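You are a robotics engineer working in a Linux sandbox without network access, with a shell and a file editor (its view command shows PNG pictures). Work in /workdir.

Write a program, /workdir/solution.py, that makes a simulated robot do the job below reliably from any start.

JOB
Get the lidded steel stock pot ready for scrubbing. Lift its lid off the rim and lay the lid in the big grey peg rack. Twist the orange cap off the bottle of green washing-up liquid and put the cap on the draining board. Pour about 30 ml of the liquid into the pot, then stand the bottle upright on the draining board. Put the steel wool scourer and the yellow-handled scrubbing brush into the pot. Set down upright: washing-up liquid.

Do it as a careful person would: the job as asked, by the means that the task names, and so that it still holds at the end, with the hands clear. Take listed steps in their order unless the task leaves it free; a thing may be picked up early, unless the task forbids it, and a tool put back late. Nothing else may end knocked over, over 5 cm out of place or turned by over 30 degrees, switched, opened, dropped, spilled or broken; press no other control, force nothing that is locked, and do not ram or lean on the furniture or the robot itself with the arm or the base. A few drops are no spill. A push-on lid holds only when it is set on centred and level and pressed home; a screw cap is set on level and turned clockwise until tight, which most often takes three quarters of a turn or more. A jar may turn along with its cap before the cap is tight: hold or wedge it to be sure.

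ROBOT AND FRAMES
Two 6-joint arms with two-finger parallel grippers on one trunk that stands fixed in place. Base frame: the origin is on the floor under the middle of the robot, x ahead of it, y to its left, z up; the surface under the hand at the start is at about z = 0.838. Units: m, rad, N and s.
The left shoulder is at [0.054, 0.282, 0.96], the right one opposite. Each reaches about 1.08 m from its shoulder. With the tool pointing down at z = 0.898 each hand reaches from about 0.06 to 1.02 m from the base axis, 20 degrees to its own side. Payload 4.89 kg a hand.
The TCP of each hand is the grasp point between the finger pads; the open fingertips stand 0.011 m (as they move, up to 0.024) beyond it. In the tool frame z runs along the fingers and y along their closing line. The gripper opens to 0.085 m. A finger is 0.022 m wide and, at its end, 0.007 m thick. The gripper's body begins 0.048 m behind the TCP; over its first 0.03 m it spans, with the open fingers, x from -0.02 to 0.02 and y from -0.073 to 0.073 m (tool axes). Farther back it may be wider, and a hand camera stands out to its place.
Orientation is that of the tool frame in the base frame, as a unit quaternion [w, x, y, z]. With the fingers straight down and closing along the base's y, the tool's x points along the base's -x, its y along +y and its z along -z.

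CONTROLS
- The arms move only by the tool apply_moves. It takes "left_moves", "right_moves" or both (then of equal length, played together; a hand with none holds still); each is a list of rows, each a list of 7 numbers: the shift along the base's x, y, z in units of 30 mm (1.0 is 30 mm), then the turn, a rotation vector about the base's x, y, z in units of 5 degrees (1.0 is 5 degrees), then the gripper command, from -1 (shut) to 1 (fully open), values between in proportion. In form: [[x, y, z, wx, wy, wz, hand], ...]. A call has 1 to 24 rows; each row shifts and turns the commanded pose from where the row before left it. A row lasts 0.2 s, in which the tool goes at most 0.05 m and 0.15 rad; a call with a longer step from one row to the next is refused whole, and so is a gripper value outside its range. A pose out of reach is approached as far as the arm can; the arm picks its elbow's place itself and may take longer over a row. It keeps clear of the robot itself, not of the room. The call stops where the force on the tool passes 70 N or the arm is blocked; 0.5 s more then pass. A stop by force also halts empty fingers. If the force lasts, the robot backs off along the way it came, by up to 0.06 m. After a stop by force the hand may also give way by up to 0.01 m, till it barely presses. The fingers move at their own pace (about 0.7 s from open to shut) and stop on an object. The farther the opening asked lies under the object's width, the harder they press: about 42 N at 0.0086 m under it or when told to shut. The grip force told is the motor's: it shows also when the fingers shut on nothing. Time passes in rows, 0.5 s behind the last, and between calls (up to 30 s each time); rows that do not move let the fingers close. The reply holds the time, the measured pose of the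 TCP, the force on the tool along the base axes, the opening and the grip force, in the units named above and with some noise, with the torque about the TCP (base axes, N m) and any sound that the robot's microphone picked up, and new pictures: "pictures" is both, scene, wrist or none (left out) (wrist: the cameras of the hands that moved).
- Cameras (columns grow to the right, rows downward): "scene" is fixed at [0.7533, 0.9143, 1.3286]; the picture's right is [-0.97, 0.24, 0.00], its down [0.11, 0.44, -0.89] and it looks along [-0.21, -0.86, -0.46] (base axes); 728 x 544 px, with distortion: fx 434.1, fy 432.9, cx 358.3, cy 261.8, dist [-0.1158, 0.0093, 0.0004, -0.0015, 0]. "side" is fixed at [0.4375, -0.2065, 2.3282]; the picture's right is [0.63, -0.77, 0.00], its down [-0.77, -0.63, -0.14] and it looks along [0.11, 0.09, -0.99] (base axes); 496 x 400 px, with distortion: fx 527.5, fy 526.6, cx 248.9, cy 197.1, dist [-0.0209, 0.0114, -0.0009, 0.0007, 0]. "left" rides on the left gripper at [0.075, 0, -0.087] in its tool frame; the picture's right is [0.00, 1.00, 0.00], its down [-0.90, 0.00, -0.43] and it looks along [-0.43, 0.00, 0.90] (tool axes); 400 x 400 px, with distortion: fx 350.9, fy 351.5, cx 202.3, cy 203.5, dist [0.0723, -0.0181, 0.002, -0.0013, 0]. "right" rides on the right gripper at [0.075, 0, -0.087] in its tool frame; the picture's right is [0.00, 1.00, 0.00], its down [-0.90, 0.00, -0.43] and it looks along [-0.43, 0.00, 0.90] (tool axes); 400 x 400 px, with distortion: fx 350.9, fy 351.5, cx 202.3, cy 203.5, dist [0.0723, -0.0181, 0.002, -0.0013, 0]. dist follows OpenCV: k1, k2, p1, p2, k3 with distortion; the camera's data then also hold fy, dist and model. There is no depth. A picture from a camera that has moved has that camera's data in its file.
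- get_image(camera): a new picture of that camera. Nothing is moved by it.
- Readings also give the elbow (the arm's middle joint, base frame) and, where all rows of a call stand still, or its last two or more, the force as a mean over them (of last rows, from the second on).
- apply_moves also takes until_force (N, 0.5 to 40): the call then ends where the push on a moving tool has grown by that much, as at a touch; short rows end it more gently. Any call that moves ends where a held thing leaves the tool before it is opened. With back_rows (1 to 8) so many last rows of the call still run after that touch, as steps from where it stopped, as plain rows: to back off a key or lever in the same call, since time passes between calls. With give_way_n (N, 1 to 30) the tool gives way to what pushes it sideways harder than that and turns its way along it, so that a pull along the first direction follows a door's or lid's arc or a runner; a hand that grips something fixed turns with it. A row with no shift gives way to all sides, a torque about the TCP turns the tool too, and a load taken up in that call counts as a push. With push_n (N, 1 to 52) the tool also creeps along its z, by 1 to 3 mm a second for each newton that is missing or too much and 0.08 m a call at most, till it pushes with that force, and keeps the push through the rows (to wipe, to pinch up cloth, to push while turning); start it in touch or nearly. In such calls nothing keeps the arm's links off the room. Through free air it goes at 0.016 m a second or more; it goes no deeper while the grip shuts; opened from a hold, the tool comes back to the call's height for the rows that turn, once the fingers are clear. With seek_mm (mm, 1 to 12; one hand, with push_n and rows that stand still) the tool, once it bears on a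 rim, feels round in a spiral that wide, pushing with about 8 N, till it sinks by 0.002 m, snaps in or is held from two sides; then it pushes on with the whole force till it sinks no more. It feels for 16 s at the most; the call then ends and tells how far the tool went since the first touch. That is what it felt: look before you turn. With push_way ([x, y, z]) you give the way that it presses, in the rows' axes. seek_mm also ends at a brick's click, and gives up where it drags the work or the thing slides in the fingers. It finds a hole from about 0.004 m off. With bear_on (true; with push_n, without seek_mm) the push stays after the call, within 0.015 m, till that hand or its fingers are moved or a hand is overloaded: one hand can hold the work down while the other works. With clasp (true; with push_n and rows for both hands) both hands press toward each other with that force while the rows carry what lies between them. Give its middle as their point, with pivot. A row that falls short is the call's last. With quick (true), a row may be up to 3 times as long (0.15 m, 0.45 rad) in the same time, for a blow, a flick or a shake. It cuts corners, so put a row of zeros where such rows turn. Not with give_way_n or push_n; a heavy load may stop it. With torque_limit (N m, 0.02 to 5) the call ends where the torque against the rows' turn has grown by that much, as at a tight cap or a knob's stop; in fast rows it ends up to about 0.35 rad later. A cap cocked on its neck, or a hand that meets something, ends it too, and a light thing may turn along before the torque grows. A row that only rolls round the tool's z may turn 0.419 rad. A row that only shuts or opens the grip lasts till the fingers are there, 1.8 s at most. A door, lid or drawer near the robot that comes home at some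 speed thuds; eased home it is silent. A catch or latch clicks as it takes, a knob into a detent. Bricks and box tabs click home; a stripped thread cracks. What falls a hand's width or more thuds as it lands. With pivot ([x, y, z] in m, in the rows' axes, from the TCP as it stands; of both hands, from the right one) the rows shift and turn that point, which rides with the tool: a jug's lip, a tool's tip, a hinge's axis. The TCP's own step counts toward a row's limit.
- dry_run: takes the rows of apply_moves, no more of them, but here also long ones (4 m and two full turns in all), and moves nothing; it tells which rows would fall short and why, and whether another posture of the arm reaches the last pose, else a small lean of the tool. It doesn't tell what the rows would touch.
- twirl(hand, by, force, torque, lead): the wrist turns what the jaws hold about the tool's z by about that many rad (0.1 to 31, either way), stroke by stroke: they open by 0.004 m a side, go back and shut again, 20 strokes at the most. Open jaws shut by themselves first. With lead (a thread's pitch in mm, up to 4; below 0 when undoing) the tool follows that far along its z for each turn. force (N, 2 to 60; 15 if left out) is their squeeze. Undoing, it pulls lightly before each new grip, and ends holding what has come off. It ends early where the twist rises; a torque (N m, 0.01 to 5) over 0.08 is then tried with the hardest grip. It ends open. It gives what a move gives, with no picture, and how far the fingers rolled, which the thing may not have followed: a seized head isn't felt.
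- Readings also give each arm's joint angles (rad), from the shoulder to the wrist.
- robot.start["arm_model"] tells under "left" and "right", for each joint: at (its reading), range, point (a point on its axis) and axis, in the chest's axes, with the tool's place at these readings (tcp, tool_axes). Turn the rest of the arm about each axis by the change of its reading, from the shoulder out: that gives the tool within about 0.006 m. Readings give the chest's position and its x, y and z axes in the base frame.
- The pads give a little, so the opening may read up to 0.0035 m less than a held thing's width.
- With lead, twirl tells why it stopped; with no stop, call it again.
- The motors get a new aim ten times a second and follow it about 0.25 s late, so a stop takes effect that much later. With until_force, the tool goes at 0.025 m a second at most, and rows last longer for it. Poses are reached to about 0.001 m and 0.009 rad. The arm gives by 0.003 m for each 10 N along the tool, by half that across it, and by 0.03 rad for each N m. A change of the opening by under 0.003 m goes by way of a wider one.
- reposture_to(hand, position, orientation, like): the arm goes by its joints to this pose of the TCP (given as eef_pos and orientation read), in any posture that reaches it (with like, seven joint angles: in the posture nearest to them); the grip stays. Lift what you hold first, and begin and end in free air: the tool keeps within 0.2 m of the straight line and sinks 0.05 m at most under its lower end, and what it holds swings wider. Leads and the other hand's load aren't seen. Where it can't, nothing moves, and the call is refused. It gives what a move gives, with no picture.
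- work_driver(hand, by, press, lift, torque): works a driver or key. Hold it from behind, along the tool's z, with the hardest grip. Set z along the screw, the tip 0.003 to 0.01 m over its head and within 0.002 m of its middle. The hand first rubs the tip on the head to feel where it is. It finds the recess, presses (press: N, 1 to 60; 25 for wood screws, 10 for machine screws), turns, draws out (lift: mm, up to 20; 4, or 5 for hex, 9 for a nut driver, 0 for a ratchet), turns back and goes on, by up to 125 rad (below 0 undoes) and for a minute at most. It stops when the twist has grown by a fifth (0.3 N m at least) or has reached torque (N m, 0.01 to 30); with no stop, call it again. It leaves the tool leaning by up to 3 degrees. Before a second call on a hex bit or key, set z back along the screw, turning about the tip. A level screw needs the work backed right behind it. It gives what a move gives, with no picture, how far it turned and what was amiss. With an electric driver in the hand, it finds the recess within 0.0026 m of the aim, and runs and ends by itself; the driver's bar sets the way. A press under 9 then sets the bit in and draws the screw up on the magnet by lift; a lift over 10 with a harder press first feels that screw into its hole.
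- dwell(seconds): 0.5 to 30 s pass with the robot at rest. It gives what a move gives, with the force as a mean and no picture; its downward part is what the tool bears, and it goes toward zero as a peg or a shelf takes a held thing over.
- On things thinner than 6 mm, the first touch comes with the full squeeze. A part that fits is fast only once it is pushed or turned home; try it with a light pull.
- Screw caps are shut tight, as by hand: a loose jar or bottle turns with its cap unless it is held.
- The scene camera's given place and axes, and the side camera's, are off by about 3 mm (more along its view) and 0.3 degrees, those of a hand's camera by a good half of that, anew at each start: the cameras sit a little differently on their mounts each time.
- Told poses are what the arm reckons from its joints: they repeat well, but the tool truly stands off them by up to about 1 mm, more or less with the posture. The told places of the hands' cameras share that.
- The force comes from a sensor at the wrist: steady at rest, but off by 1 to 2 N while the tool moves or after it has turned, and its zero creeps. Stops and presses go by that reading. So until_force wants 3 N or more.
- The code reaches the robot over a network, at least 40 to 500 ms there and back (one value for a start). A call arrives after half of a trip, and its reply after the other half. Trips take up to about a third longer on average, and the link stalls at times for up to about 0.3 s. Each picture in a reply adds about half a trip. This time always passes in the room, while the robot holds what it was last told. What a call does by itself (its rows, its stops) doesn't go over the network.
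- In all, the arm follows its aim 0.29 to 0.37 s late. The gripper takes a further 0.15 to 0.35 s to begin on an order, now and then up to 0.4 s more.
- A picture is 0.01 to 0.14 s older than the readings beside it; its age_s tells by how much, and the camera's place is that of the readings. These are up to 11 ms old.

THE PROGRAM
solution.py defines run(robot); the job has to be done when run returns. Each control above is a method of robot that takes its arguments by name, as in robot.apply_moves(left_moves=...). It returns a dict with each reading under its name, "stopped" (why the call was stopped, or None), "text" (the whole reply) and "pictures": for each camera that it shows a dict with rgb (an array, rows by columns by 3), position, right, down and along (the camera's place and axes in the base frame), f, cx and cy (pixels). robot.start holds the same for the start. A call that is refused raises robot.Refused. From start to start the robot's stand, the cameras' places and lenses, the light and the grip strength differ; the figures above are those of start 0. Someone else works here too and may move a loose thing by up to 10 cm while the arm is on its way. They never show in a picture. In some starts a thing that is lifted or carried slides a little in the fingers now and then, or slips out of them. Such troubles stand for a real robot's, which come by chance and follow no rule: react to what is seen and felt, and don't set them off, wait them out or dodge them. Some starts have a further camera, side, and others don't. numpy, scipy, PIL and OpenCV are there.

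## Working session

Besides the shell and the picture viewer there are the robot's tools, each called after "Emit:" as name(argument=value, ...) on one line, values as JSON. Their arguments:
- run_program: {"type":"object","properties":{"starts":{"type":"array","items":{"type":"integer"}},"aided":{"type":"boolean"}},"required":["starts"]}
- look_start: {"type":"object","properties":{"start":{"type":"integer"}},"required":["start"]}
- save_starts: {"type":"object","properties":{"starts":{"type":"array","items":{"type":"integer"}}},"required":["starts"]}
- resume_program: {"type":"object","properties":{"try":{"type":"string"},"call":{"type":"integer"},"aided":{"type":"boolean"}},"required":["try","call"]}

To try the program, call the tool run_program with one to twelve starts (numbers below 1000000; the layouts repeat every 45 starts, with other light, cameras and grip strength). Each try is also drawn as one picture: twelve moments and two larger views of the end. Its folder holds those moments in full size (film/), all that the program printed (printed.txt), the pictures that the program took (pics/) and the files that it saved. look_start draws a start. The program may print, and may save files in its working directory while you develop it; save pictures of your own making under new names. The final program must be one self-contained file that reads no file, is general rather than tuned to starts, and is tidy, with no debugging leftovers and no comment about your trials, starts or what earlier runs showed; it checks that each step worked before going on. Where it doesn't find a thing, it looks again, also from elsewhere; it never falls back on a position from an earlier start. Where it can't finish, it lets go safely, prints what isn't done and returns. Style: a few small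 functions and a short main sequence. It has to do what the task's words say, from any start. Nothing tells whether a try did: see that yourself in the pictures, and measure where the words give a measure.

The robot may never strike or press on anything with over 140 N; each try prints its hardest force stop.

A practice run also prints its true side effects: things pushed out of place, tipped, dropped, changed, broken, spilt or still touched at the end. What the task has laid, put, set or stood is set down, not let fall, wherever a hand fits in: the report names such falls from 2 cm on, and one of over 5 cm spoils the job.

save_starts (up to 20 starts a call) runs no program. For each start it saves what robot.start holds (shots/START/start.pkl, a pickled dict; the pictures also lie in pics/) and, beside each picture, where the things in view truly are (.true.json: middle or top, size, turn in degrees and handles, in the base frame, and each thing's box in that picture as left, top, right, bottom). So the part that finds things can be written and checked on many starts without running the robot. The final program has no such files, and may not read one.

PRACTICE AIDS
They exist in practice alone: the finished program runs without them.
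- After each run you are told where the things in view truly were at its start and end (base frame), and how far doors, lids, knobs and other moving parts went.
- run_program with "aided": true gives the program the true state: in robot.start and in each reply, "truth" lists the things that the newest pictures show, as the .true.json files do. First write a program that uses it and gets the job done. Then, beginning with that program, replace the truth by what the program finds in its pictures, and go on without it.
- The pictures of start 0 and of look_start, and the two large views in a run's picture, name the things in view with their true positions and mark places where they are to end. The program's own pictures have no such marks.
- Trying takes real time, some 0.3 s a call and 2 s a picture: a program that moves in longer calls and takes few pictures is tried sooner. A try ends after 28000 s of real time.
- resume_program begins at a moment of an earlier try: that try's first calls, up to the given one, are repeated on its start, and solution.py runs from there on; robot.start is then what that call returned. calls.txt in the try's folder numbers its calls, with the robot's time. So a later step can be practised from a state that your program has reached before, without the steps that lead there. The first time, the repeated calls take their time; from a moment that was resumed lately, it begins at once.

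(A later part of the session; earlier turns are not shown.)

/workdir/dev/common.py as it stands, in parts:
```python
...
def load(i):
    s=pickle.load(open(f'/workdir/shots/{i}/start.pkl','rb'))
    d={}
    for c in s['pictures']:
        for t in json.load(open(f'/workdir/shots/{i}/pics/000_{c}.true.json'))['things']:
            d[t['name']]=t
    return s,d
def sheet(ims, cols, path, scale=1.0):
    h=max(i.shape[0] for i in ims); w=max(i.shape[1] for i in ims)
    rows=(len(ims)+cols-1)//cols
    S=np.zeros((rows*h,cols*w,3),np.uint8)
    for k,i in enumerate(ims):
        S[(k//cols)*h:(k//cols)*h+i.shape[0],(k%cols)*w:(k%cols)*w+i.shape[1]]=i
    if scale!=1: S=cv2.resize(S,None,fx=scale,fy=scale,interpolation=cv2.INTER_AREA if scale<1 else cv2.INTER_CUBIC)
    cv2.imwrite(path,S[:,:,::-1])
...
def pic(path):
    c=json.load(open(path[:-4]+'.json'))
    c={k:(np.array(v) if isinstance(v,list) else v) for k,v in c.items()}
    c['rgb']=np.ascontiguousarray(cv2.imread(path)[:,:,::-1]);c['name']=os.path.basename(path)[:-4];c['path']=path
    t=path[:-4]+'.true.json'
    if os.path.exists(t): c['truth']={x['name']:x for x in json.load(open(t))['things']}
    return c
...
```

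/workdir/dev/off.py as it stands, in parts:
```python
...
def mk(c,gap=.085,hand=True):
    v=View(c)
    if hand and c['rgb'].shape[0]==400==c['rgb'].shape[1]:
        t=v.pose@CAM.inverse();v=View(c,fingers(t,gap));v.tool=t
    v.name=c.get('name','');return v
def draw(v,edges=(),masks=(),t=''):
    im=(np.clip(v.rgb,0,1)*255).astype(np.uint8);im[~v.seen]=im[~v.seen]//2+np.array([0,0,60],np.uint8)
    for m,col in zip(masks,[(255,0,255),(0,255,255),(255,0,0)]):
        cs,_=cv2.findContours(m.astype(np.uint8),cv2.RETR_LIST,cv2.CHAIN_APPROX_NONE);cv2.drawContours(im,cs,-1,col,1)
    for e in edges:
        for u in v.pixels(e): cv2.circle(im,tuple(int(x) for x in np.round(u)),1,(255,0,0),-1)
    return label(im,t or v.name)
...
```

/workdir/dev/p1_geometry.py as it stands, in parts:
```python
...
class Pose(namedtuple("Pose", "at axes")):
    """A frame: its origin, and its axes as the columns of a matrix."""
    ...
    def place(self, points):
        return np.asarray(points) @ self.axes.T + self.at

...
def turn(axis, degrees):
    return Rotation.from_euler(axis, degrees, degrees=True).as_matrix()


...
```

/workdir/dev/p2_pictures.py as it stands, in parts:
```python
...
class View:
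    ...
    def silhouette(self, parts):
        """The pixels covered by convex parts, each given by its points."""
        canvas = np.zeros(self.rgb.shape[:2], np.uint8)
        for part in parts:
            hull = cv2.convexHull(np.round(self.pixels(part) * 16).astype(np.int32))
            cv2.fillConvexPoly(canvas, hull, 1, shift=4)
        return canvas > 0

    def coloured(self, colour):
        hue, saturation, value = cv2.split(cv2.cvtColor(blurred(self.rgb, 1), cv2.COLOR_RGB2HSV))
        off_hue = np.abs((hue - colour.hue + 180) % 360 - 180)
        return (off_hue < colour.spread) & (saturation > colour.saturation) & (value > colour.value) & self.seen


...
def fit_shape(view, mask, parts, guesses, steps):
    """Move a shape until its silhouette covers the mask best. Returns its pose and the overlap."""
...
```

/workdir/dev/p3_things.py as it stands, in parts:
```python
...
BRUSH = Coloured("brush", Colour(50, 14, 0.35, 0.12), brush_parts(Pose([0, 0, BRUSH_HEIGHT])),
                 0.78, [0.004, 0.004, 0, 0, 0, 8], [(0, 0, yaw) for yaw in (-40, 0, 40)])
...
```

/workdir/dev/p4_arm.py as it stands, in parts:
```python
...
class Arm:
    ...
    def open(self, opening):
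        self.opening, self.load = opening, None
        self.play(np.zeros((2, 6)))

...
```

Emit:
run_program(starts=[3,4,6,110,111,112,113,114,115,116,117,118], aided=true)

```text
start 3: the program crashed; ended at 277 s after 145 calls; force stops 0; side effects: none; picture: runs/015_start3/film.png
truly, at the start (base frame, m): stock pot lid middle [0.596, 0.313, 0.768], turned -90.0 degrees; grey peg rack top [0.634, -0.316, 0.852], turned -90.0 degrees; washing-up liquid middle [0.63, 0.01, 0.96], turned -90.0 degrees; stock pot middle [0.604, 0.317, 0.65], turned 0.0 degrees; draining board top [0.64, -0.25, 0.84], turned -90.0 degrees; steel wool scourer middle [0.8, 0.01, 0.854], turned 0.0 degrees; scrubbing brush middle [0.76, -0.417, 0.967], turned -90.0 degrees; lid middle [0.63, 0.01, 1.071], turned -90.0 degrees
truly, at the end (base frame, m): stock pot lid middle [0.605, -0.211, 0.955], turned -90.0 degrees; washing-up liquid middle [0.631, 0.009, 0.96], turned -88.0 degrees; stock pot middle [0.604, 0.317, 0.65], turned 0.0 degrees; draining board top [0.64, -0.25, 0.84], turned -90.0 degrees; steel wool scourer middle [0.8, 0.01, 0.854], turned 0.0 degrees; scrubbing brush middle [0.76, -0.417, 0.967], turned -90.0 degrees; lid middle [0.484, 0.008, 0.853], turned 91.0 degrees; grey peg rack middle [0.634, -0.316, 0.891], turned -90.0 degrees; green-backed sponge middle [0.988, 0.065, 1.025]; worn yellow sponge middle [0.982, 0.126, 0.862]
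truly, parts that move: swing spout turns from 0 (shut) to 125 (open) degrees: 0 at the start, 0 to 0 on the way, 0 at the end; dishwasher drain key slides from 0 (shut) to 2 (open) mm: -0 at the start, -0 to -0 on the way, -0 at the end; dishwasher cycle key slides from 0 (shut) to 2 (open) mm: -0 at the start, -0 to -0 on the way, -0 at the end; soap button slides from 0 (shut) to 12 (open) mm: -0 at the start, -0 to -0 on the way, -0 at the end; spout tap lever turns from 0 (shut) to 100 (open) degrees: 0 at the start, 0 to 0 on the way, 0 at the end; cold tap lever turns from 0 (shut) to 100 (open) degrees: 100 at the start, 100 to 100 on the way, 100 at the end; dishwasher power key slides from 0 (shut) to 2 (open) mm: -0 at the start, -0 to -0 on the way, -0 at the end
Traceback (most recent call last):
  File "solution.py", line 860, in run
    _run2(robot)
    ~~~~~^^^^^^^
  File "solution.py", line 840, in run
    try: _run(_Proxy(robot))
         ~~~~^^^^^^^^^^^^^^^
  File "solution.py", line 788, in run
    if not achieve(job, step, is_done):
           ~~~~~~~^^^^^^^^^^^^^^^^^^^^
  File "solution.py", line 837, in achieve
    log('=====',step.__name__,'real',round(time.time()-_S['t0']));return _ach(job,step,done)
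                                                                         ~~~~^^^^^^^^^^^^^^^
  File "solution.py", line 779, in achieve
    attempt(job, step)
    ~~~~~~~^^^^^^^^^^^
  File "solution.py", line 769, in attempt
    return action(job)
  File "solution.py", line 853, in _cal
    _weight(job)
    ~~~~~~~^^^^^
  File "solution.py", line 850, in _weight
    log('WEIGHT',w);leave_bottle(job)
                    ~~~~~~~~~~~~^^^^^
  File "solution.py", line 561, in leave_bottle
    job.left.release(back=0.08)
    ~~~~~~~~~~~~~~~~^^^^^^^^^^^
  File "solution.py", line 372, in release
    self.open(opening or self.load.opening)
                         ^^^^^^^^^^^^^^^^^
AttributeError: 'NoneType' object has no attribute 'opening'

start 4: the program crashed; ended at 220 s after 145 calls; force stops 0; side effects: none; picture: runs/015_start4/film.png
truly, at the start (base frame, m): stock pot lid middle [0.596, 0.413, 0.768], turned -90.0 degrees; grey peg rack top [0.634, -0.216, 0.852], turned -90.0 degrees; washing-up liquid middle [0.63, 0.11, 0.96], turned -90.0 degrees; stock pot middle [0.604, 0.417, 0.65], turned 0.0 degrees; draining board top [0.64, -0.15, 0.84], turned -90.0 degrees; steel wool scourer middle [0.8, 0.11, 0.854], turned 0.0 degrees; scrubbing brush middle [0.76, -0.317, 0.967], turned -90.0 degrees; lid middle [0.63, 0.11, 1.071], turned -90.0 degrees
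truly, at the end (base frame, m): stock pot lid middle [0.612, -0.115, 0.955], turned -90.0 degrees; grey peg rack top [0.634, -0.216, 0.852], turned -90.0 degrees; washing-up liquid middle [0.629, 0.111, 0.96], turned -91.0 degrees; stock pot middle [0.604, 0.417, 0.65], turned 0.0 degrees; draining board top [0.64, -0.15, 0.84], turned -90.0 degrees; steel wool scourer middle [0.8, 0.11, 0.854], turned 0.0 degrees; scrubbing brush middle [0.76, -0.317, 0.967], turned -90.0 degrees; lid middle [0.495, 0.104, 0.853], turned 89.0 degrees; grey peg rack middle [0.634, -0.216, 0.891], turned -90.0 degrees; green-backed sponge middle [0.988, 0.165, 1.025]; worn yellow sponge middle [0.982, 0.226, 0.862]
truly, parts that move: swing spout turns from 0 (shut) to 125 (open) degrees: 0 at the start, 0 to 0 on the way, 0 at the end; soap button slides from 0 (shut) to 12 (open) mm: -0 at the start, -0 to -0 on the way, -0 at the end; spout tap lever turns from 0 (shut) to 100 (open) degrees: 0 at the start, 0 to 0 on the way, 0 at the end; cold tap lever turns from 0 (shut) to 100 (open) degrees: 100 at the start, 100 to 100 on the way, 100 at the end
Traceback (most recent call last):
  File "solution.py", line 860, in run
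    _run2(robot)
    ~~~~~^^^^^^^
  File "solution.py", line 840, in run
    try: _run(_Proxy(robot))
         ~~~~^^^^^^^^^^^^^^^
  File "solution.py", line 788, in run
    if not achieve(job, step, is_done):
           ~~~~~~~^^^^^^^^^^^^^^^^^^^^
  File "solution.py", line 837, in achieve
    log('=====',step.__name__,'real',round(time.time()-_S['t0']));return _ach(job,step,done)
                                                                         ~~~~^^^^^^^^^^^^^^^
  File "solution.py", line 779, in achieve
    attempt(job, step)
    ~~~~~~~^^^^^^^^^^^
  File "solution.py", line 769, in attempt
    return action(job)
  File "solution.py", line 853, in _cal
    _weight(job)
    ~~~~~~~^^^^^
  File "solution.py", line 850, in _weight
    log('WEIGHT',w);leave_bottle(job)
                    ~~~~~~~~~~~~^^^^^
  File "solution.py", line 561, in leave_bottle
    job.left.release(back=0.08)
    ~~~~~~~~~~~~~~~~^^^^^^^^^^^
  File "solution.py", line 372, in release
    self.open(opening or self.load.opening)
                         ^^^^^^^^^^^^^^^^^
AttributeError: 'NoneType' object has no attribute 'opening'

start 6: the program crashed; ended at 220 s after 145 calls; force stops 0; side effects: none; picture: runs/015_start6/film.png
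truly, at the start (base frame, m): stock pot lid middle [0.596, 0.313, 0.768], turned -90.0 degrees; grey peg rack top [0.634, -0.316, 0.852], turned -90.0 degrees; washing-up liquid middle [0.63, 0.01, 0.96], turned -90.0 degrees; stock pot middle [0.604, 0.317, 0.65], turned 0.0 degrees; draining board top [0.64, -0.25, 0.84], turned -90.0 degrees; steel wool scourer middle [0.8, 0.01, 0.854], turned 0.0 degrees; scrubbing brush middle [0.76, -0.417, 0.967], turned -90.0 degrees; lid middle [0.63, 0.01, 1.071], turned -90.0 degrees
truly, at the end (base frame, m): stock pot lid middle [0.604, -0.211, 0.955], turned -90.0 degrees; washing-up liquid middle [0.631, 0.009, 0.96], turned -90.0 degrees; stock pot middle [0.604, 0.317, 0.65], turned 0.0 degrees; draining board top [0.64, -0.25, 0.84], turned -90.0 degrees; steel wool scourer middle [0.8, 0.01, 0.854], turned 0.0 degrees; scrubbing brush middle [0.76, -0.417, 0.967], turned -90.0 degrees; lid middle [0.49, 0.006, 0.853], turned 90.0 degrees; grey peg rack middle [0.634, -0.316, 0.891], turned -90.0 degrees; green-backed sponge middle [0.988, 0.065, 1.025]; worn yellow sponge middle [0.982, 0.126, 0.862]
truly, parts that move: swing spout turns from 0 (shut) to 125 (open) degrees: 0 at the start, 0 to 0 on the way, 0 at the end; soap button slides from 0 (shut) to 12 (open) mm: -0 at the start, -0 to -0 on the way, -0 at the end; spout tap lever turns from 0 (shut) to 100 (open) degrees: 0 at the start, 0 to 0 on the way, 0 at the end; cold tap lever turns from 0 (shut) to 100 (open) degrees: 100 at the start, 100 to 100 on the way, 100 at the end
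Traceback (most recent call last):
  File "solution.py", line 860, in run
    _run2(robot)
    ~~~~~^^^^^^^
  File "solution.py", line 840, in run
    try: _run(_Proxy(robot))
         ~~~~^^^^^^^^^^^^^^^
  File "solution.py", line 788, in run
    if not achieve(job, step, is_done):
           ~~~~~~~^^^^^^^^^^^^^^^^^^^^
  File "solution.py", line 837, in achieve
    log('=====',step.__name__,'real',round(time.time()-_S['t0']));return _ach(job,step,done)
                                                                         ~~~~^^^^^^^^^^^^^^^
  File "solution.py", line 779, in achieve
    attempt(job, step)
    ~~~~~~~^^^^^^^^^^^
  File "solution.py", line 769, in attempt
    return action(job)
  File "solution.py", line 853, in _cal
    _weight(job)
    ~~~~~~~^^^^^
  File "solution.py", line 850, in _weight
    log('WEIGHT',w);leave_bottle(job)
                    ~~~~~~~~~~~~^^^^^
  File "solution.py", line 561, in leave_bottle
    job.left.release(back=0.08)
    ~~~~~~~~~~~~~~~~^^^^^^^^^^^
  File "solution.py", line 372, in release
    self.open(opening or self.load.opening)
                         ^^^^^^^^^^^^^^^^^
AttributeError: 'NoneType' object has no attribute 'opening'

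start 110: the program ran to its end; ended at 368 s after 175 calls; force stops 0; side effects: none; picture: runs/015_start110/film.png
truly, at the start (base frame, m): stock pot lid middle [0.596, 0.363, 0.768], turned -90.0 degrees; grey peg rack top [0.634, -0.266, 0.852], turned -90.0 degrees; washing-up liquid middle [0.63, 0.06, 0.96], turned -90.0 degrees; stock pot middle [0.604, 0.367, 0.65], turned 0.0 degrees; draining board top [0.64, -0.2, 0.84], turned -90.0 degrees; steel wool scourer middle [0.8, 0.06, 0.854], turned 0.0 degrees; scrubbing brush middle [0.76, -0.367, 0.967], turned -90.0 degrees; lid middle [0.63, 0.06, 1.071], turned -90.0 degrees; grey peg rack middle [0.634, -0.266, 0.891], turned -90.0 degrees
truly, at the end (base frame, m): stock pot lid middle [0.606, -0.161, 0.955], turned -90.0 degrees; grey peg rack top [0.634, -0.266, 0.852], turned -90.0 degrees; washing-up liquid middle [0.626, 0.058, 0.96], turned -93.0 degrees; stock pot middle [0.604, 0.367, 0.65], turned 0.0 degrees; draining board top [0.64, -0.2, 0.84], turned -90.0 degrees; steel wool scourer middle [0.558, 0.312, 0.571], turned -56.0 degrees; stock pot top [0.609, 0.369, 0.559], turned 0.0 degrees; scrubbing brush middle [0.604, 0.405, 0.602], turned -11.0 degrees; lid middle [0.483, 0.057, 0.853], turned 101.0 degrees; swing spout middle [0.927, 0.458, 1.15], turned to 0.0 degrees (shut 0.0, open 125.0); spout tap lever middle [0.978, 0.559, 1.037], turned to 0.0 degrees (shut 0.0, open 100.0); cold tap lever middle [0.967, 0.567, 0.91], turned to 100.0 degrees (shut 0.0, open 100.0); soap button middle [0.966, 0.456, 1.203], slid to -0.0 (shut 0.0, open 0.012)
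truly, parts that move: swing spout turns from 0 (shut) to 125 (open) degrees: 0 at the start, 0 to 0 on the way, 0 at the end; soap button slides from 0 (shut) to 12 (open) mm: -0 at the start, -0 to -0 on the way, -0 at the end; spout tap lever turns from 0 (shut) to 100 (open) degrees: 0 at the start, 0 to 0 on the way, 0 at the end; cold tap lever turns from 0 (shut) to 100 (open) degrees: 100 at the start, 100 to 100 on the way, 100 at the end; sink lamp switch turns from -5 (shut) to 5 (open) degrees: 5 at the start, 5 to 5 on the way, 5 at the end
The bottle's level shows 31 ml poured.
The pot is ready for scrubbing.

start 111: the program ran to its end; ended at 339 s after 175 calls; force stops 0; side effects: none; picture: runs/015_start111/film.png
truly, at the start (base frame, m): stock pot lid middle [0.596, 0.313, 0.768], turned -90.0 degrees; grey peg rack top [0.634, -0.316, 0.852], turned -90.0 degrees; washing-up liquid middle [0.63, 0.01, 0.96], turned -90.0 degrees; stock pot middle [0.604, 0.317, 0.65], turned 0.0 degrees; draining board top [0.64, -0.25, 0.84], turned -90.0 degrees; steel wool scourer middle [0.8, 0.01, 0.854], turned 0.0 degrees; scrubbing brush middle [0.76, -0.417, 0.967], turned -90.0 degrees; lid middle [0.63, 0.01, 1.071], turned -90.0 degrees; grey peg rack middle [0.634, -0.316, 0.891], turned -90.0 degrees
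truly, at the end (base frame, m): stock pot lid middle [0.613, -0.212, 0.955], turned -90.0 degrees; washing-up liquid middle [0.637, 0.007, 0.96], turned -93.0 degrees; stock pot middle [0.604, 0.317, 0.65], turned 0.0 degrees; draining board top [0.64, -0.25, 0.84], turned -90.0 degrees; steel wool scourer middle [0.558, 0.278, 0.571], turned -37.0 degrees; stock pot top [0.609, 0.319, 0.559], turned 0.0 degrees; scrubbing brush middle [0.618, 0.344, 0.603], turned 0.0 degrees; lid middle [0.496, 0.007, 0.853], turned 89.0 degrees; swing spout middle [0.927, 0.408, 1.15], turned to 0.0 degrees (shut 0.0, open 125.0); spout tap lever middle [0.978, 0.509, 1.037], turned to 0.0 degrees (shut 0.0, open 100.0); cold tap lever middle [0.967, 0.517, 0.91], turned to 100.0 degrees (shut 0.0, open 100.0); soap button middle [0.966, 0.406, 1.203], slid to -0.0 (shut 0.0, open 0.012); worn yellow sponge middle [0.982, 0.126, 0.862]
truly, parts that move: swing spout turns from 0 (shut) to 125 (open) degrees: 0 at the start, 0 to 0 on the way, 0 at the end; soap button slides from 0 (shut) to 12 (open) mm: -0 at the start, -0 to -0 on the way, -0 at the end; spout tap lever turns from 0 (shut) to 100 (open) degrees: 0 at the start, 0 to 0 on the way, 0 at the end; cold tap lever turns from 0 (shut) to 100 (open) degrees: 100 at the start, 100 to 100 on the way, 100 at the end; sink lamp switch turns from -5 (shut) to 5 (open) degrees: 5 at the start, 5 to 5 on the way, 5 at the end
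The bottle's level shows 31 ml poured.
The pot is ready for scrubbing.

start 112: the program ran to its end; ended at 333 s after 176 calls; force stops 0; side effects: none; picture: runs/015_start112/film.png
truly, at the start (base frame, m): stock pot lid middle [0.596, 0.413, 0.768], turned -90.0 degrees; grey peg rack top [0.634, -0.216, 0.852], turned -90.0 degrees; washing-up liquid middle [0.63, 0.11, 0.96], turned -90.0 degrees; stock pot middle [0.604, 0.417, 0.65], turned 0.0 degrees; draining board top [0.64, -0.15, 0.84], turned -90.0 degrees; steel wool scourer middle [0.8, 0.11, 0.854], turned 0.0 degrees; scrubbing brush middle [0.76, -0.317, 0.967], turned -90.0 degrees; lid middle [0.63, 0.11, 1.071], turned -90.0 degrees
truly, at the end (base frame, m): stock pot lid middle [0.607, -0.113, 0.955], turned -90.0 degrees; grey peg rack top [0.634, -0.216, 0.852], turned -90.0 degrees; washing-up liquid middle [0.629, 0.108, 0.96], turned -90.0 degrees; stock pot middle [0.604, 0.417, 0.65], turned 0.0 degrees; draining board top [0.64, -0.15, 0.84], turned -90.0 degrees; steel wool scourer middle [0.598, 0.376, 0.572], turned 1.0 degrees; stock pot top [0.609, 0.419, 0.559], turned 0.0 degrees; scrubbing brush middle [0.6, 0.446, 0.602], turned 4.0 degrees; lid middle [0.49, 0.104, 0.853], turned 90.0 degrees; swing spout middle [0.927, 0.508, 1.15], turned to 0.0 degrees (shut 0.0, open 125.0); spout tap lever middle [0.978, 0.609, 1.037], turned to 0.0 degrees (shut 0.0, open 100.0); cold tap lever middle [0.967, 0.617, 0.91], turned to 100.0 degrees (shut 0.0, open 100.0); soap button middle [0.966, 0.506, 1.203], slid to -0.0 (shut 0.0, open 0.012); worn yellow sponge middle [0.982, 0.226, 0.862]
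truly, parts that move: swing spout turns from 0 (shut) to 125 (open) degrees: 0 at the start, 0 to 0 on the way, 0 at the end; soap button slides from 0 (shut) to 12 (open) mm: -0 at the start, -0 to -0 on the way, -0 at the end; spout tap lever turns from 0 (shut) to 100 (open) degrees: 0 at the start, 0 to 0 on the way, 0 at the end; cold tap lever turns from 0 (shut) to 100 (open) degrees: 100 at the start, 100 to 100 on the way, 100 at the end; sink lamp switch turns from -5 (shut) to 5 (open) degrees: 5 at the start, 5 to 5 on the way, 5 at the end
The bottle's level shows 27 ml poured.
The pot is ready for scrubbing.

start 113: the program ran to its end; ended at 446 s after 219 calls; force stops 0; side effects: none; picture: runs/015_start113/film.png
truly, at the start (base frame, m): stock pot lid middle [0.596, 0.363, 0.768], turned -90.0 degrees; grey peg rack top [0.634, -0.266, 0.852], turned -90.0 degrees; washing-up liquid middle [0.63, 0.06, 0.96], turned -90.0 degrees; stock pot middle [0.604, 0.367, 0.65], turned 0.0 degrees; draining board top [0.64, -0.2, 0.84], turned -90.0 degrees; steel wool scourer middle [0.8, 0.06, 0.854], turned 0.0 degrees; scrubbing brush middle [0.76, -0.367, 0.967], turned -90.0 degrees; lid middle [0.63, 0.06, 1.071], turned -90.0 degrees
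truly, at the end (base frame, m): stock pot lid middle [0.607, -0.164, 0.955], turned -90.0 degrees; grey peg rack top [0.634, -0.266, 0.852], turned -90.0 degrees; washing-up liquid middle [0.628, 0.054, 0.96], turned -95.0 degrees; stock pot middle [0.604, 0.367, 0.65], turned 0.0 degrees; draining board top [0.64, -0.2, 0.84], turned -90.0 degrees; steel wool scourer middle [0.603, 0.314, 0.572], turned 0.0 degrees; stock pot top [0.609, 0.369, 0.559], turned 0.0 degrees; scrubbing brush middle [0.606, 0.395, 0.602], turned -2.0 degrees; lid middle [0.485, 0.055, 0.853], turned 101.0 degrees; swing spout middle [0.927, 0.458, 1.15], turned to 0.0 degrees (shut 0.0, open 125.0); spout tap lever middle [0.978, 0.559, 1.037], turned to 0.0 degrees (shut 0.0, open 100.0); soap button middle [0.966, 0.456, 1.203], slid to -0.0 (shut 0.0, open 0.012); cold tap lever middle [0.967, 0.567, 0.91], turned to 100.0 degrees (shut 0.0, open 100.0); worn yellow sponge middle [0.982, 0.176, 0.862]
truly, parts that move: swing spout turns from 0 (shut) to 125 (open) degrees: 0 at the start, 0 to 0 on the way, 0 at the end; soap button slides from 0 (shut) to 12 (open) mm: -0 at the start, -0 to -0 on the way, -0 at the end; spout tap lever turns from 0 (shut) to 100 (open) degrees: 0 at the start, 0 to 0 on the way, 0 at the end; cold tap lever turns from 0 (shut) to 100 (open) degrees: 100 at the start, 100 to 100 on the way, 100 at the end; sink lamp switch turns from -5 (shut) to 5 (open) degrees: 5 at the start, 5 to 5 on the way, 5 at the end; soap dispenser lid turns from 0 (shut) to 80 (open) degrees: -0 at the start, -0 to -0 on the way, -0 at the end
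The bottle's level shows 26 ml poured.
Trouble: the brush is not in the fingers
Trouble: the brush is not to be seen
The pot is ready for scrubbing.

start 114: the program ran to its end; ended at 406 s after 176 calls; force stops 0; side effects: none; picture: runs/015_start114/film.png
truly, at the start (base frame, m): stock pot lid middle [0.596, 0.313, 0.768], turned -90.0 degrees; grey peg rack top [0.634, -0.316, 0.852], turned -90.0 degrees; washing-up liquid middle [0.63, 0.01, 0.96], turned -90.0 degrees; stock pot middle [0.604, 0.317, 0.65], turned 0.0 degrees; draining board top [0.64, -0.25, 0.84], turned -90.0 degrees; steel wool scourer middle [0.8, 0.01, 0.854], turned 0.0 degrees; scrubbing brush middle [0.76, -0.417, 0.967], turned -90.0 degrees; lid middle [0.63, 0.01, 1.071], turned -90.0 degrees
truly, at the end (base frame, m): stock pot lid middle [0.607, -0.211, 0.955], turned -89.0 degrees; grey peg rack top [0.634, -0.316, 0.852], turned -90.0 degrees; washing-up liquid middle [0.633, 0.009, 0.96], turned -91.0 degrees; stock pot middle [0.604, 0.317, 0.65], turned 0.0 degrees; draining board top [0.64, -0.25, 0.84], turned -90.0 degrees; steel wool scourer middle [0.59, 0.266, 0.571], turned 23.0 degrees; stock pot top [0.609, 0.319, 0.559], turned 0.0 degrees; scrubbing brush middle [0.622, 0.347, 0.603], turned 0.0 degrees; lid middle [0.501, 0.01, 0.853], turned 90.0 degrees; swing spout middle [0.927, 0.408, 1.15], turned to 0.0 degrees (shut 0.0, open 125.0); spout tap lever middle [0.978, 0.509, 1.037], turned to 0.0 degrees (shut 0.0, open 100.0); cold tap lever middle [0.967, 0.517, 0.91], turned to 100.0 degrees (shut 0.0, open 100.0); soap button middle [0.966, 0.406, 1.203], slid to -0.0 (shut 0.0, open 0.012); worn yellow sponge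 middle [0.982, 0.126, 0.862]
truly, parts that move: swing spout turns from 0 (shut) to 125 (open) degrees: 0 at the start, 0 to 0 on the way, 0 at the end; soap button slides from 0 (shut) to 12 (open) mm: -0 at the start, -0 to -0 on the way, -0 at the end; spout tap lever turns from 0 (shut) to 100 (open) degrees: 0 at the start, 0 to 0 on the way, 0 at the end; cold tap lever turns from 0 (shut) to 100 (open) degrees: 100 at the start, 100 to 100 on the way, 100 at the end; sink lamp switch turns from -5 (shut) to 5 (open) degrees: 5 at the start, 5 to 5 on the way, 5 at the end
The bottle's level shows 30 ml poured.
The pot is ready for scrubbing.

start 115: the program ran to its end; ended at 405 s after 175 calls; force stops 0; side effects: none; picture: runs/015_start115/film.png
truly, at the start (base frame, m): stock pot lid middle [0.596, 0.413, 0.768], turned -90.0 degrees; grey peg rack top [0.634, -0.216, 0.852], turned -90.0 degrees; washing-up liquid middle [0.63, 0.11, 0.96], turned -90.0 degrees; stock pot middle [0.604, 0.417, 0.65], turned 0.0 degrees; draining board top [0.64, -0.15, 0.84], turned -90.0 degrees; steel wool scourer middle [0.8, 0.11, 0.854], turned 0.0 degrees; scrubbing brush middle [0.76, -0.317, 0.967], turned -90.0 degrees; lid middle [0.63, 0.11, 1.071], turned -90.0 degrees
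truly, at the end (base frame, m): stock pot lid middle [0.608, -0.105, 0.955], turned -90.0 degrees; grey peg rack top [0.634, -0.216, 0.852], turned -90.0 degrees; washing-up liquid middle [0.631, 0.106, 0.96], turned -85.0 degrees; stock pot middle [0.604, 0.417, 0.65], turned 0.0 degrees; draining board top [0.64, -0.15, 0.84], turned -90.0 degrees; steel wool scourer middle [0.604, 0.367, 0.572], turned 11.0 degrees; stock pot top [0.609, 0.419, 0.559], turned 0.0 degrees; scrubbing brush middle [0.598, 0.456, 0.602], turned -9.0 degrees; lid middle [0.485, 0.104, 0.853], turned 91.0 degrees; swing spout middle [0.927, 0.508, 1.15], turned to 0.0 degrees (shut 0.0, open 125.0); spout tap lever middle [0.978, 0.609, 1.037], turned to 0.0 degrees (shut 0.0, open 100.0); soap button middle [0.966, 0.506, 1.203], slid to -0.0 (shut 0.0, open 0.012); cold tap lever middle [0.967, 0.617, 0.91], turned to 100.0 degrees (shut 0.0, open 100.0)
truly, parts that move: swing spout turns from 0 (shut) to 125 (open) degrees: 0 at the start, 0 to 0 on the way, 0 at the end; soap button slides from 0 (shut) to 12 (open) mm: -0 at the start, -0 to -0 on the way, -0 at the end; spout tap lever turns from 0 (shut) to 100 (open) degrees: 0 at the start, 0 to 0 on the way, 0 at the end; cold tap lever turns from 0 (shut) to 100 (open) degrees: 100 at the start, 100 to 100 on the way, 100 at the end; sink lamp switch turns from -5 (shut) to 5 (open) degrees: 5 at the start, 5 to 5 on the way, 5 at the end
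The bottle's level shows 31 ml poured.
The pot is ready for scrubbing.

start 116: the program ran to its end; ended at 359 s after 176 calls; force stops 0; side effects: none; picture: runs/015_start116/film.png
truly, at the start (base frame, m): stock pot lid middle [0.596, 0.363, 0.768], turned -90.0 degrees; grey peg rack top [0.634, -0.266, 0.852], turned -90.0 degrees; washing-up liquid middle [0.63, 0.06, 0.96], turned -90.0 degrees; stock pot middle [0.604, 0.367, 0.65], turned 0.0 degrees; draining board top [0.64, -0.2, 0.84], turned -90.0 degrees; steel wool scourer middle [0.8, 0.06, 0.854], turned 0.0 degrees; scrubbing brush middle [0.76, -0.367, 0.967], turned -90.0 degrees; lid middle [0.63, 0.06, 1.071], turned -90.0 degrees
truly, at the end (base frame, m): stock pot lid middle [0.607, -0.165, 0.955], turned -90.0 degrees; grey peg rack top [0.634, -0.266, 0.852], turned -90.0 degrees; washing-up liquid middle [0.627, 0.058, 0.96], turned -94.0 degrees; stock pot middle [0.604, 0.367, 0.65], turned 0.0 degrees; draining board top [0.64, -0.2, 0.84], turned -90.0 degrees; steel wool scourer middle [0.548, 0.345, 0.575], turned -52.0 degrees; stock pot top [0.609, 0.369, 0.559], turned 0.0 degrees; scrubbing brush middle [0.621, 0.402, 0.603], turned -5.0 degrees; lid middle [0.486, 0.055, 0.853], turned 103.0 degrees; swing spout middle [0.927, 0.458, 1.15], turned to 0.0 degrees (shut 0.0, open 125.0); spout tap lever middle [0.978, 0.559, 1.037], turned to 0.0 degrees (shut 0.0, open 100.0); cold tap lever middle [0.967, 0.567, 0.91], turned to 100.0 degrees (shut 0.0, open 100.0); soap button middle [0.966, 0.456, 1.203], slid to -0.0 (shut 0.0, open 0.012); worn yellow sponge middle [0.982, 0.176, 0.862]
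truly, parts that move: swing spout turns from 0 (shut) to 125 (open) degrees: 0 at the start, 0 to 0 on the way, 0 at the end; soap button slides from 0 (shut) to 12 (open) mm: -0 at the start, -0 to -0 on the way, -0 at the end; spout tap lever turns from 0 (shut) to 100 (open) degrees: 0 at the start, 0 to 0 on the way, 0 at the end; cold tap lever turns from 0 (shut) to 100 (open) degrees: 100 at the start, 100 to 100 on the way, 100 at the end; sink lamp switch turns from -5 (shut) to 5 (open) degrees: 5 at the start, 5 to 5 on the way, 5 at the end
The bottle's level shows 31 ml poured.
The pot is ready for scrubbing.

start 117: the program ran to its end; ended at 462 s after 206 calls; force stops 0; side effects: none; picture: runs/015_start117/film.png
truly, at the start (base frame, m): stock pot lid middle [0.596, 0.413, 0.768], turned -90.0 degrees; grey peg rack top [0.634, -0.216, 0.852], turned -90.0 degrees; washing-up liquid middle [0.63, 0.11, 0.96], turned -90.0 degrees; stock pot middle [0.604, 0.417, 0.65], turned 0.0 degrees; draining board top [0.64, -0.15, 0.84], turned -90.0 degrees; steel wool scourer middle [0.8, 0.11, 0.854], turned 0.0 degrees; scrubbing brush middle [0.76, -0.317, 0.967], turned -90.0 degrees; lid middle [0.63, 0.11, 1.071], turned -90.0 degrees
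truly, at the end (base frame, m): stock pot lid middle [0.608, -0.11, 0.955], turned -90.0 degrees; grey peg rack top [0.634, -0.216, 0.852], turned -90.0 degrees; washing-up liquid middle [0.633, 0.108, 0.96], turned -91.0 degrees; stock pot middle [0.604, 0.417, 0.65], turned 0.0 degrees; draining board top [0.64, -0.15, 0.84], turned -90.0 degrees; steel wool scourer middle [0.6, 0.364, 0.572], turned -22.0 degrees; stock pot top [0.609, 0.419, 0.559], turned 0.0 degrees; scrubbing brush middle [0.605, 0.452, 0.602], turned -4.0 degrees; lid middle [0.492, 0.108, 0.853], turned 90.0 degrees; swing spout middle [0.927, 0.508, 1.15], turned to 0.0 degrees (shut 0.0, open 125.0); spout tap lever middle [0.978, 0.609, 1.037], turned to 0.0 degrees (shut 0.0, open 100.0); soap button middle [0.966, 0.506, 1.203], slid to -0.0 (shut 0.0, open 0.012); cold tap lever middle [0.967, 0.617, 0.91], turned to 100.0 degrees (shut 0.0, open 100.0); worn yellow sponge middle [0.982, 0.226, 0.862]
truly, parts that move: swing spout turns from 0 (shut) to 125 (open) degrees: 0 at the start, 0 to 0 on the way, 0 at the end; soap button slides from 0 (shut) to 12 (open) mm: -0 at the start, -0 to -0 on the way, -0 at the end; spout tap lever turns from 0 (shut) to 100 (open) degrees: 0 at the start, 0 to 0 on the way, 0 at the end; cold tap lever turns from 0 (shut) to 100 (open) degrees: 100 at the start, 100 to 100 on the way, 100 at the end; sink lamp switch turns from -5 (shut) to 5 (open) degrees: 5 at the start, 5 to 5 on the way, 5 at the end
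Trouble: the bottle has slid in the fingers
The bottle's level shows 1 ml poured.
The bottle's level shows 32 ml poured.
The pot is ready for scrubbing.

start 118: the program ran to its end; ended at 401 s after 221 calls; force stops 0; side effects: none; picture: runs/015_start118/film.png
truly, at the start (base frame, m): stock pot lid middle [0.596, 0.363, 0.768], turned -90.0 degrees; grey peg rack top [0.634, -0.266, 0.852], turned -90.0 degrees; washing-up liquid middle [0.63, 0.06, 0.96], turned -90.0 degrees; stock pot middle [0.604, 0.367, 0.65], turned 0.0 degrees; draining board top [0.64, -0.2, 0.84], turned -90.0 degrees; steel wool scourer middle [0.8, 0.06, 0.854], turned 0.0 degrees; scrubbing brush middle [0.76, -0.367, 0.967], turned -90.0 degrees; lid middle [0.63, 0.06, 1.071], turned -90.0 degrees
truly, at the end (base frame, m): stock pot lid middle [0.605, -0.161, 0.955], turned -90.0 degrees; grey peg rack top [0.634, -0.266, 0.852], turned -90.0 degrees; washing-up liquid middle [0.624, 0.063, 0.96], turned -88.0 degrees; stock pot middle [0.604, 0.367, 0.65], turned 0.0 degrees; draining board top [0.64, -0.2, 0.84], turned -90.0 degrees; steel wool scourer middle [0.595, 0.341, 0.574], turned -18.0 degrees; stock pot top [0.609, 0.369, 0.559], turned 0.0 degrees; scrubbing brush middle [0.596, 0.409, 0.602], turned -1.0 degrees; lid middle [0.483, 0.056, 0.853], turned 91.0 degrees; swing spout middle [0.927, 0.458, 1.15], turned to 0.0 degrees (shut 0.0, open 125.0); spout tap lever middle [0.978, 0.559, 1.037], turned to 0.0 degrees (shut 0.0, open 100.0); soap button middle [0.966, 0.456, 1.203], slid to -0.0 (shut 0.0, open 0.012); cold tap lever middle [0.967, 0.567, 0.91], turned to 100.0 degrees (shut 0.0, open 100.0)
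truly, parts that move: swing spout turns from 0 (shut) to 125 (open) degrees: 0 at the start, 0 to 0 on the way, 0 at the end; soap button slides from 0 (shut) to 12 (open) mm: -0 at the start, -0 to -0 on the way, -0 at the end; spout tap lever turns from 0 (shut) to 100 (open) degrees: 0 at the start, 0 to 0 on the way, 0 at the end; cold tap lever turns from 0 (shut) to 100 (open) degrees: 100 at the start, 100 to 100 on the way, 100 at the end; sink lamp switch turns from -5 (shut) to 5 (open) degrees: 5 at the start, 5 to 5 on the way, 5 at the end; soap dispenser lid turns from 0 (shut) to 80 (open) degrees: -0 at the start, -0 to -0 on the way, -0 at the end
The bottle's level shows 26 ml poured.
Trouble: the brush is not where it was
Trouble: the brush is not to be seen
The pot is ready for scrubbing.
```

```bash
cd /workdir/dev; python slides.py 015_start11; for s in 113 118; do echo "## $s"; ./lg 015_start$s find_rack end | grep -B9 -A1 -m1 TROUBLE | cut -c1-170; done; grep -h 'WEIGH' ../runs/015_start[346]/log.txt; grep -h 'FIND scourer' ../runs/015_start11?/log.txt | grep -v 0.857 | cut -c1-80; grep -h '===== end' ../runs/015_start11?/log.txt
```

```text
015_start110 courer/l#140 +9s dz-0.06 d+3 a3>3 g-2 |  brush/l#166 +6s dz0.13 d+5 a0>3 g+0
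015_start111  brush/l#166 +6s dz0.12 d+6 a1>4 g+0
015_start112 
015_start113 liquid/l#77 +8s dz0.02 d-5 a0>70 g+0 |  brush/r#109 +15s dz-0.08 d-1 a1>23 g-4 |  brush/l#165 +2s dz0.10 d+100 a10>3 g-26
015_start114 
015_start115 liquid/l#78 +16s dz0.09 d-5 a70>1 g-0 |  brush/r#104 +10s dz0.11 d-2 a1>21 g-4
015_start116 ot lid/l#21 +16s dz0.19 d-2 a7>0 g+0 | courer/l#140 +6s dz0.12 d-0 a0>4 g+0 |  brush/l#167 +6s dz0.12 d+8 a0>3 g+0
015_start117 liquid/l#74 +3s dz0.09 d-31 a0>1 g+2 |  brush/r#135 +10s dz0.12 d-1 a0>4 g-1 |  brush/l#197 +7s dz0.13 d+7 a0>4 g+0
015_start118 
## 113
[159 332.6] mv l [0.4008, 0.0849, 1.0382] F [2.4, 1.9, -1.3] gap 0.0449  
[160 332.6] FIND brush ok 0.84 [0.4039 0.084  0.84  ] yaw -98.5 tilt 0.0
[161 334.6] mv l [0.4041, 0.0837, 0.9678] F [2.0, 1.6, -0.6] gap 0.0449  
[162 334.6] FIND brush ok 0.90 [0.4022 0.0857 0.84  ] yaw -95.9 tilt 0.0
[163 338.9] mv l [0.4029, 0.0851, 0.9128] F [0.2, -0.1, 0.3] gap 0.0449  
[164 341.0]   TRUE scrubbing brush [0.397, 0.077, 0.888] -96.0 10
[164 341.0] mv l [0.4031, 0.0853, 0.9136] F [0.2, -0.1, 1.8] gap 0.026  
[165 343.2]   TRUE scrubbing brush [0.403, 0.076, 0.882] -98.0 3
[165 343.2] mv l [0.403, 0.0857, 1.0092] F [0.1, -0.4, 0.1] gap 0.0 STOP  7 (left hand): the held thing left the tool 
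[165 343.2] TROUBLE the brush is not in the fingers
[166 345.0] dwell l [0.4026, 0.0857, 1.0094] F [-0.3, -0.2, 0.2] gap 0.0  
## 118
[156 295.1] mv l [0.5978, 0.3658, 0.9984] F [-0.9, -0.1, -0.2] gap 0.0765  
[157 295.1] FIND open pot ok 0.85 [0.5972 0.3663 0.749 ] yaw -0.4 tilt 3.4
[158 299.1] mv l [0.5979, 0.3657, 0.9985] F [-0.9, 0.1, 0.2] gap 0.0452  
[159 300.6] mv l [0.5981, 0.3657, 1.1301] F [-0.6, 0.1, -0.4] gap 0.0452  
[160 303.8] mv l [0.4103, 0.0884, 1.1302] F [1.2, -0.7, 0.0] gap 0.0452  
[161 305.1] mv l [0.4118, 0.0888, 1.0382] F [1.6, -0.9, 0.5] gap 0.0452  
[162 305.1] FIND brush ok 0.86 [0.4104 0.0846 0.84  ] yaw -89.3 tilt 0.0
[163 306.4] mv l [0.4098, 0.0847, 1.0384] F [1.2, -0.8, 0.3] gap 0.0452  
[164 306.4] FIND brush MISS 0.72 [0.4126 0.083  0.84  ] yaw -90.8 tilt 0.0
[164 306.4] TROUBLE the brush is not where it was
[165 308.4] dwell l [0.4098, 0.0848, 1.0384] F [1.3, -0.5, -0.1] gap 0.0452  
[77 173.1] WEIGH empty 0.617 0.237
[91 194.5] WEIGH full -5.025 0.192
[105 215.8] WEIGH empty 0.3 0.168
[117 233.7] WEIGH empty -0.05 0.21
[131 255.2] WEIGH full -4.475 0.201
[145 276.6] WEIGH empty 0.35 0.189
[145 276.6] WEIGHT [np.float64(5.4833333333333325), np.float64(4.625000000000001)]
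[77 142.4] WEIGH empty -0.042 0.119
[91 159.0] WEIGH full -5.075 0.238
[105 174.8] WEIGH empty -0.058 0.155
[117 187.8] WEIGH empty -0.308 0.33
[131 203.9] WEIGH full -5.075 0.188
[145 220.0] WEIGH empty 0.025 0.13
[145 220.0] WEIGHT [np.float64(5.025), np.float64(4.933333333333334)]
[77 141.7] WEIGH empty -0.633 0.137
[91 158.2] WEIGH full -5.458 0.161
[105 174.3] WEIGH empty -0.617 0.114
[117 187.4] WEIGH empty -0.625 0.101
[131 204.1] WEIGH full -5.2 0.141
[145 220.2] WEIGH empty 0.108 0.132
[145 220.2] WEIGHT [np.float64(4.833333333333333), np.float64(4.941666666666667)]
[150 316.6] FIND scourer ok 0.71 [0.5487 0.3179 0.58  ] yaw -28.7 tilt 2.9 cpu 0
[150 292.4] FIND scourer ok 0.68 [0.563  0.2492 0.5794] yaw 3.0 tilt 2.9 cpu 0.5
[151 287.1] FIND scourer ok 0.74 [0.6012 0.3757 0.5777] yaw 6.0 tilt 2.9 cpu 0.5
[151 318.3] FIND scourer ok 0.65 [0.6025 0.314  0.5828] yaw 9.0 tilt 3.1 cpu 0.4
[151 348.5] FIND scourer ok 0.69 [0.5382 0.3096 0.5818] yaw 94.0 tilt 3.3 cpu 0.
[150 347.9] FIND scourer ok 0.68 [0.6245 0.3732 0.5808] yaw 10.3 tilt 3.0 cpu 0.
[151 309.2] FIND scourer ok 0.63 [0.5568 0.3155 0.5766] yaw -11.3 tilt 2.9 cpu 0
[181 405.7] FIND scourer ok 0.69 [0.606  0.3632 0.5792] yaw -22.0 tilt 3.1 cpu 0
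[155 293.3] FIND scourer ok 0.60 [0.6175 0.3322 0.5802] yaw 3.2 tilt 3.4 cpu 0.7
[175 367.9] ===== end real 1593
[175 339.0] ===== end real 1409
[176 332.9] ===== end real 743
[219 445.1] ===== end real 861
[176 405.6] ===== end real 1441
[175 403.8] ===== end real 943
[176 358.4] ===== end real 1520
[206 461.5] ===== end real 899
[221 401.0] ===== end real 918
```

```bash
cd /workdir/dev; cat > t19.py <<'E'
from off import *
ims=[]
def brushpics(run):
    for f in sorted(glob.glob(f'/workdir/runs/{run}/pics/*_left.png')):
        j=json.load(open(f[:-4]+'.json'));p=np.array(j['position']);a=np.array(j['along'])
        if abs(p[0]-.42)<.04 and a[1]<-.35 and a[2]<-.85: yield pic(f)
if __name__=='__main__':
  for c in list(brushpics('015_start118'))[:4]+list(brushpics('015_start113'))[:4]:
    v=mk(c,.045);m=v.coloured(BRUSH.colour)
    p,o=fit_shape(v,m,BRUSH.parts,[Pose([*v.tool.at[:2],.84],turn('z',-90))],BRUSH.steps)
    ims.append(draw(v,masks=[m,v.silhouette([p.place(q) for q in BRUSH.parts])],t=f'{v.name} {o:.2f}'))
  sheet(ims,4,'/workdir/view/a1.png')
E
python t19.py
```

```text
(no output)
```

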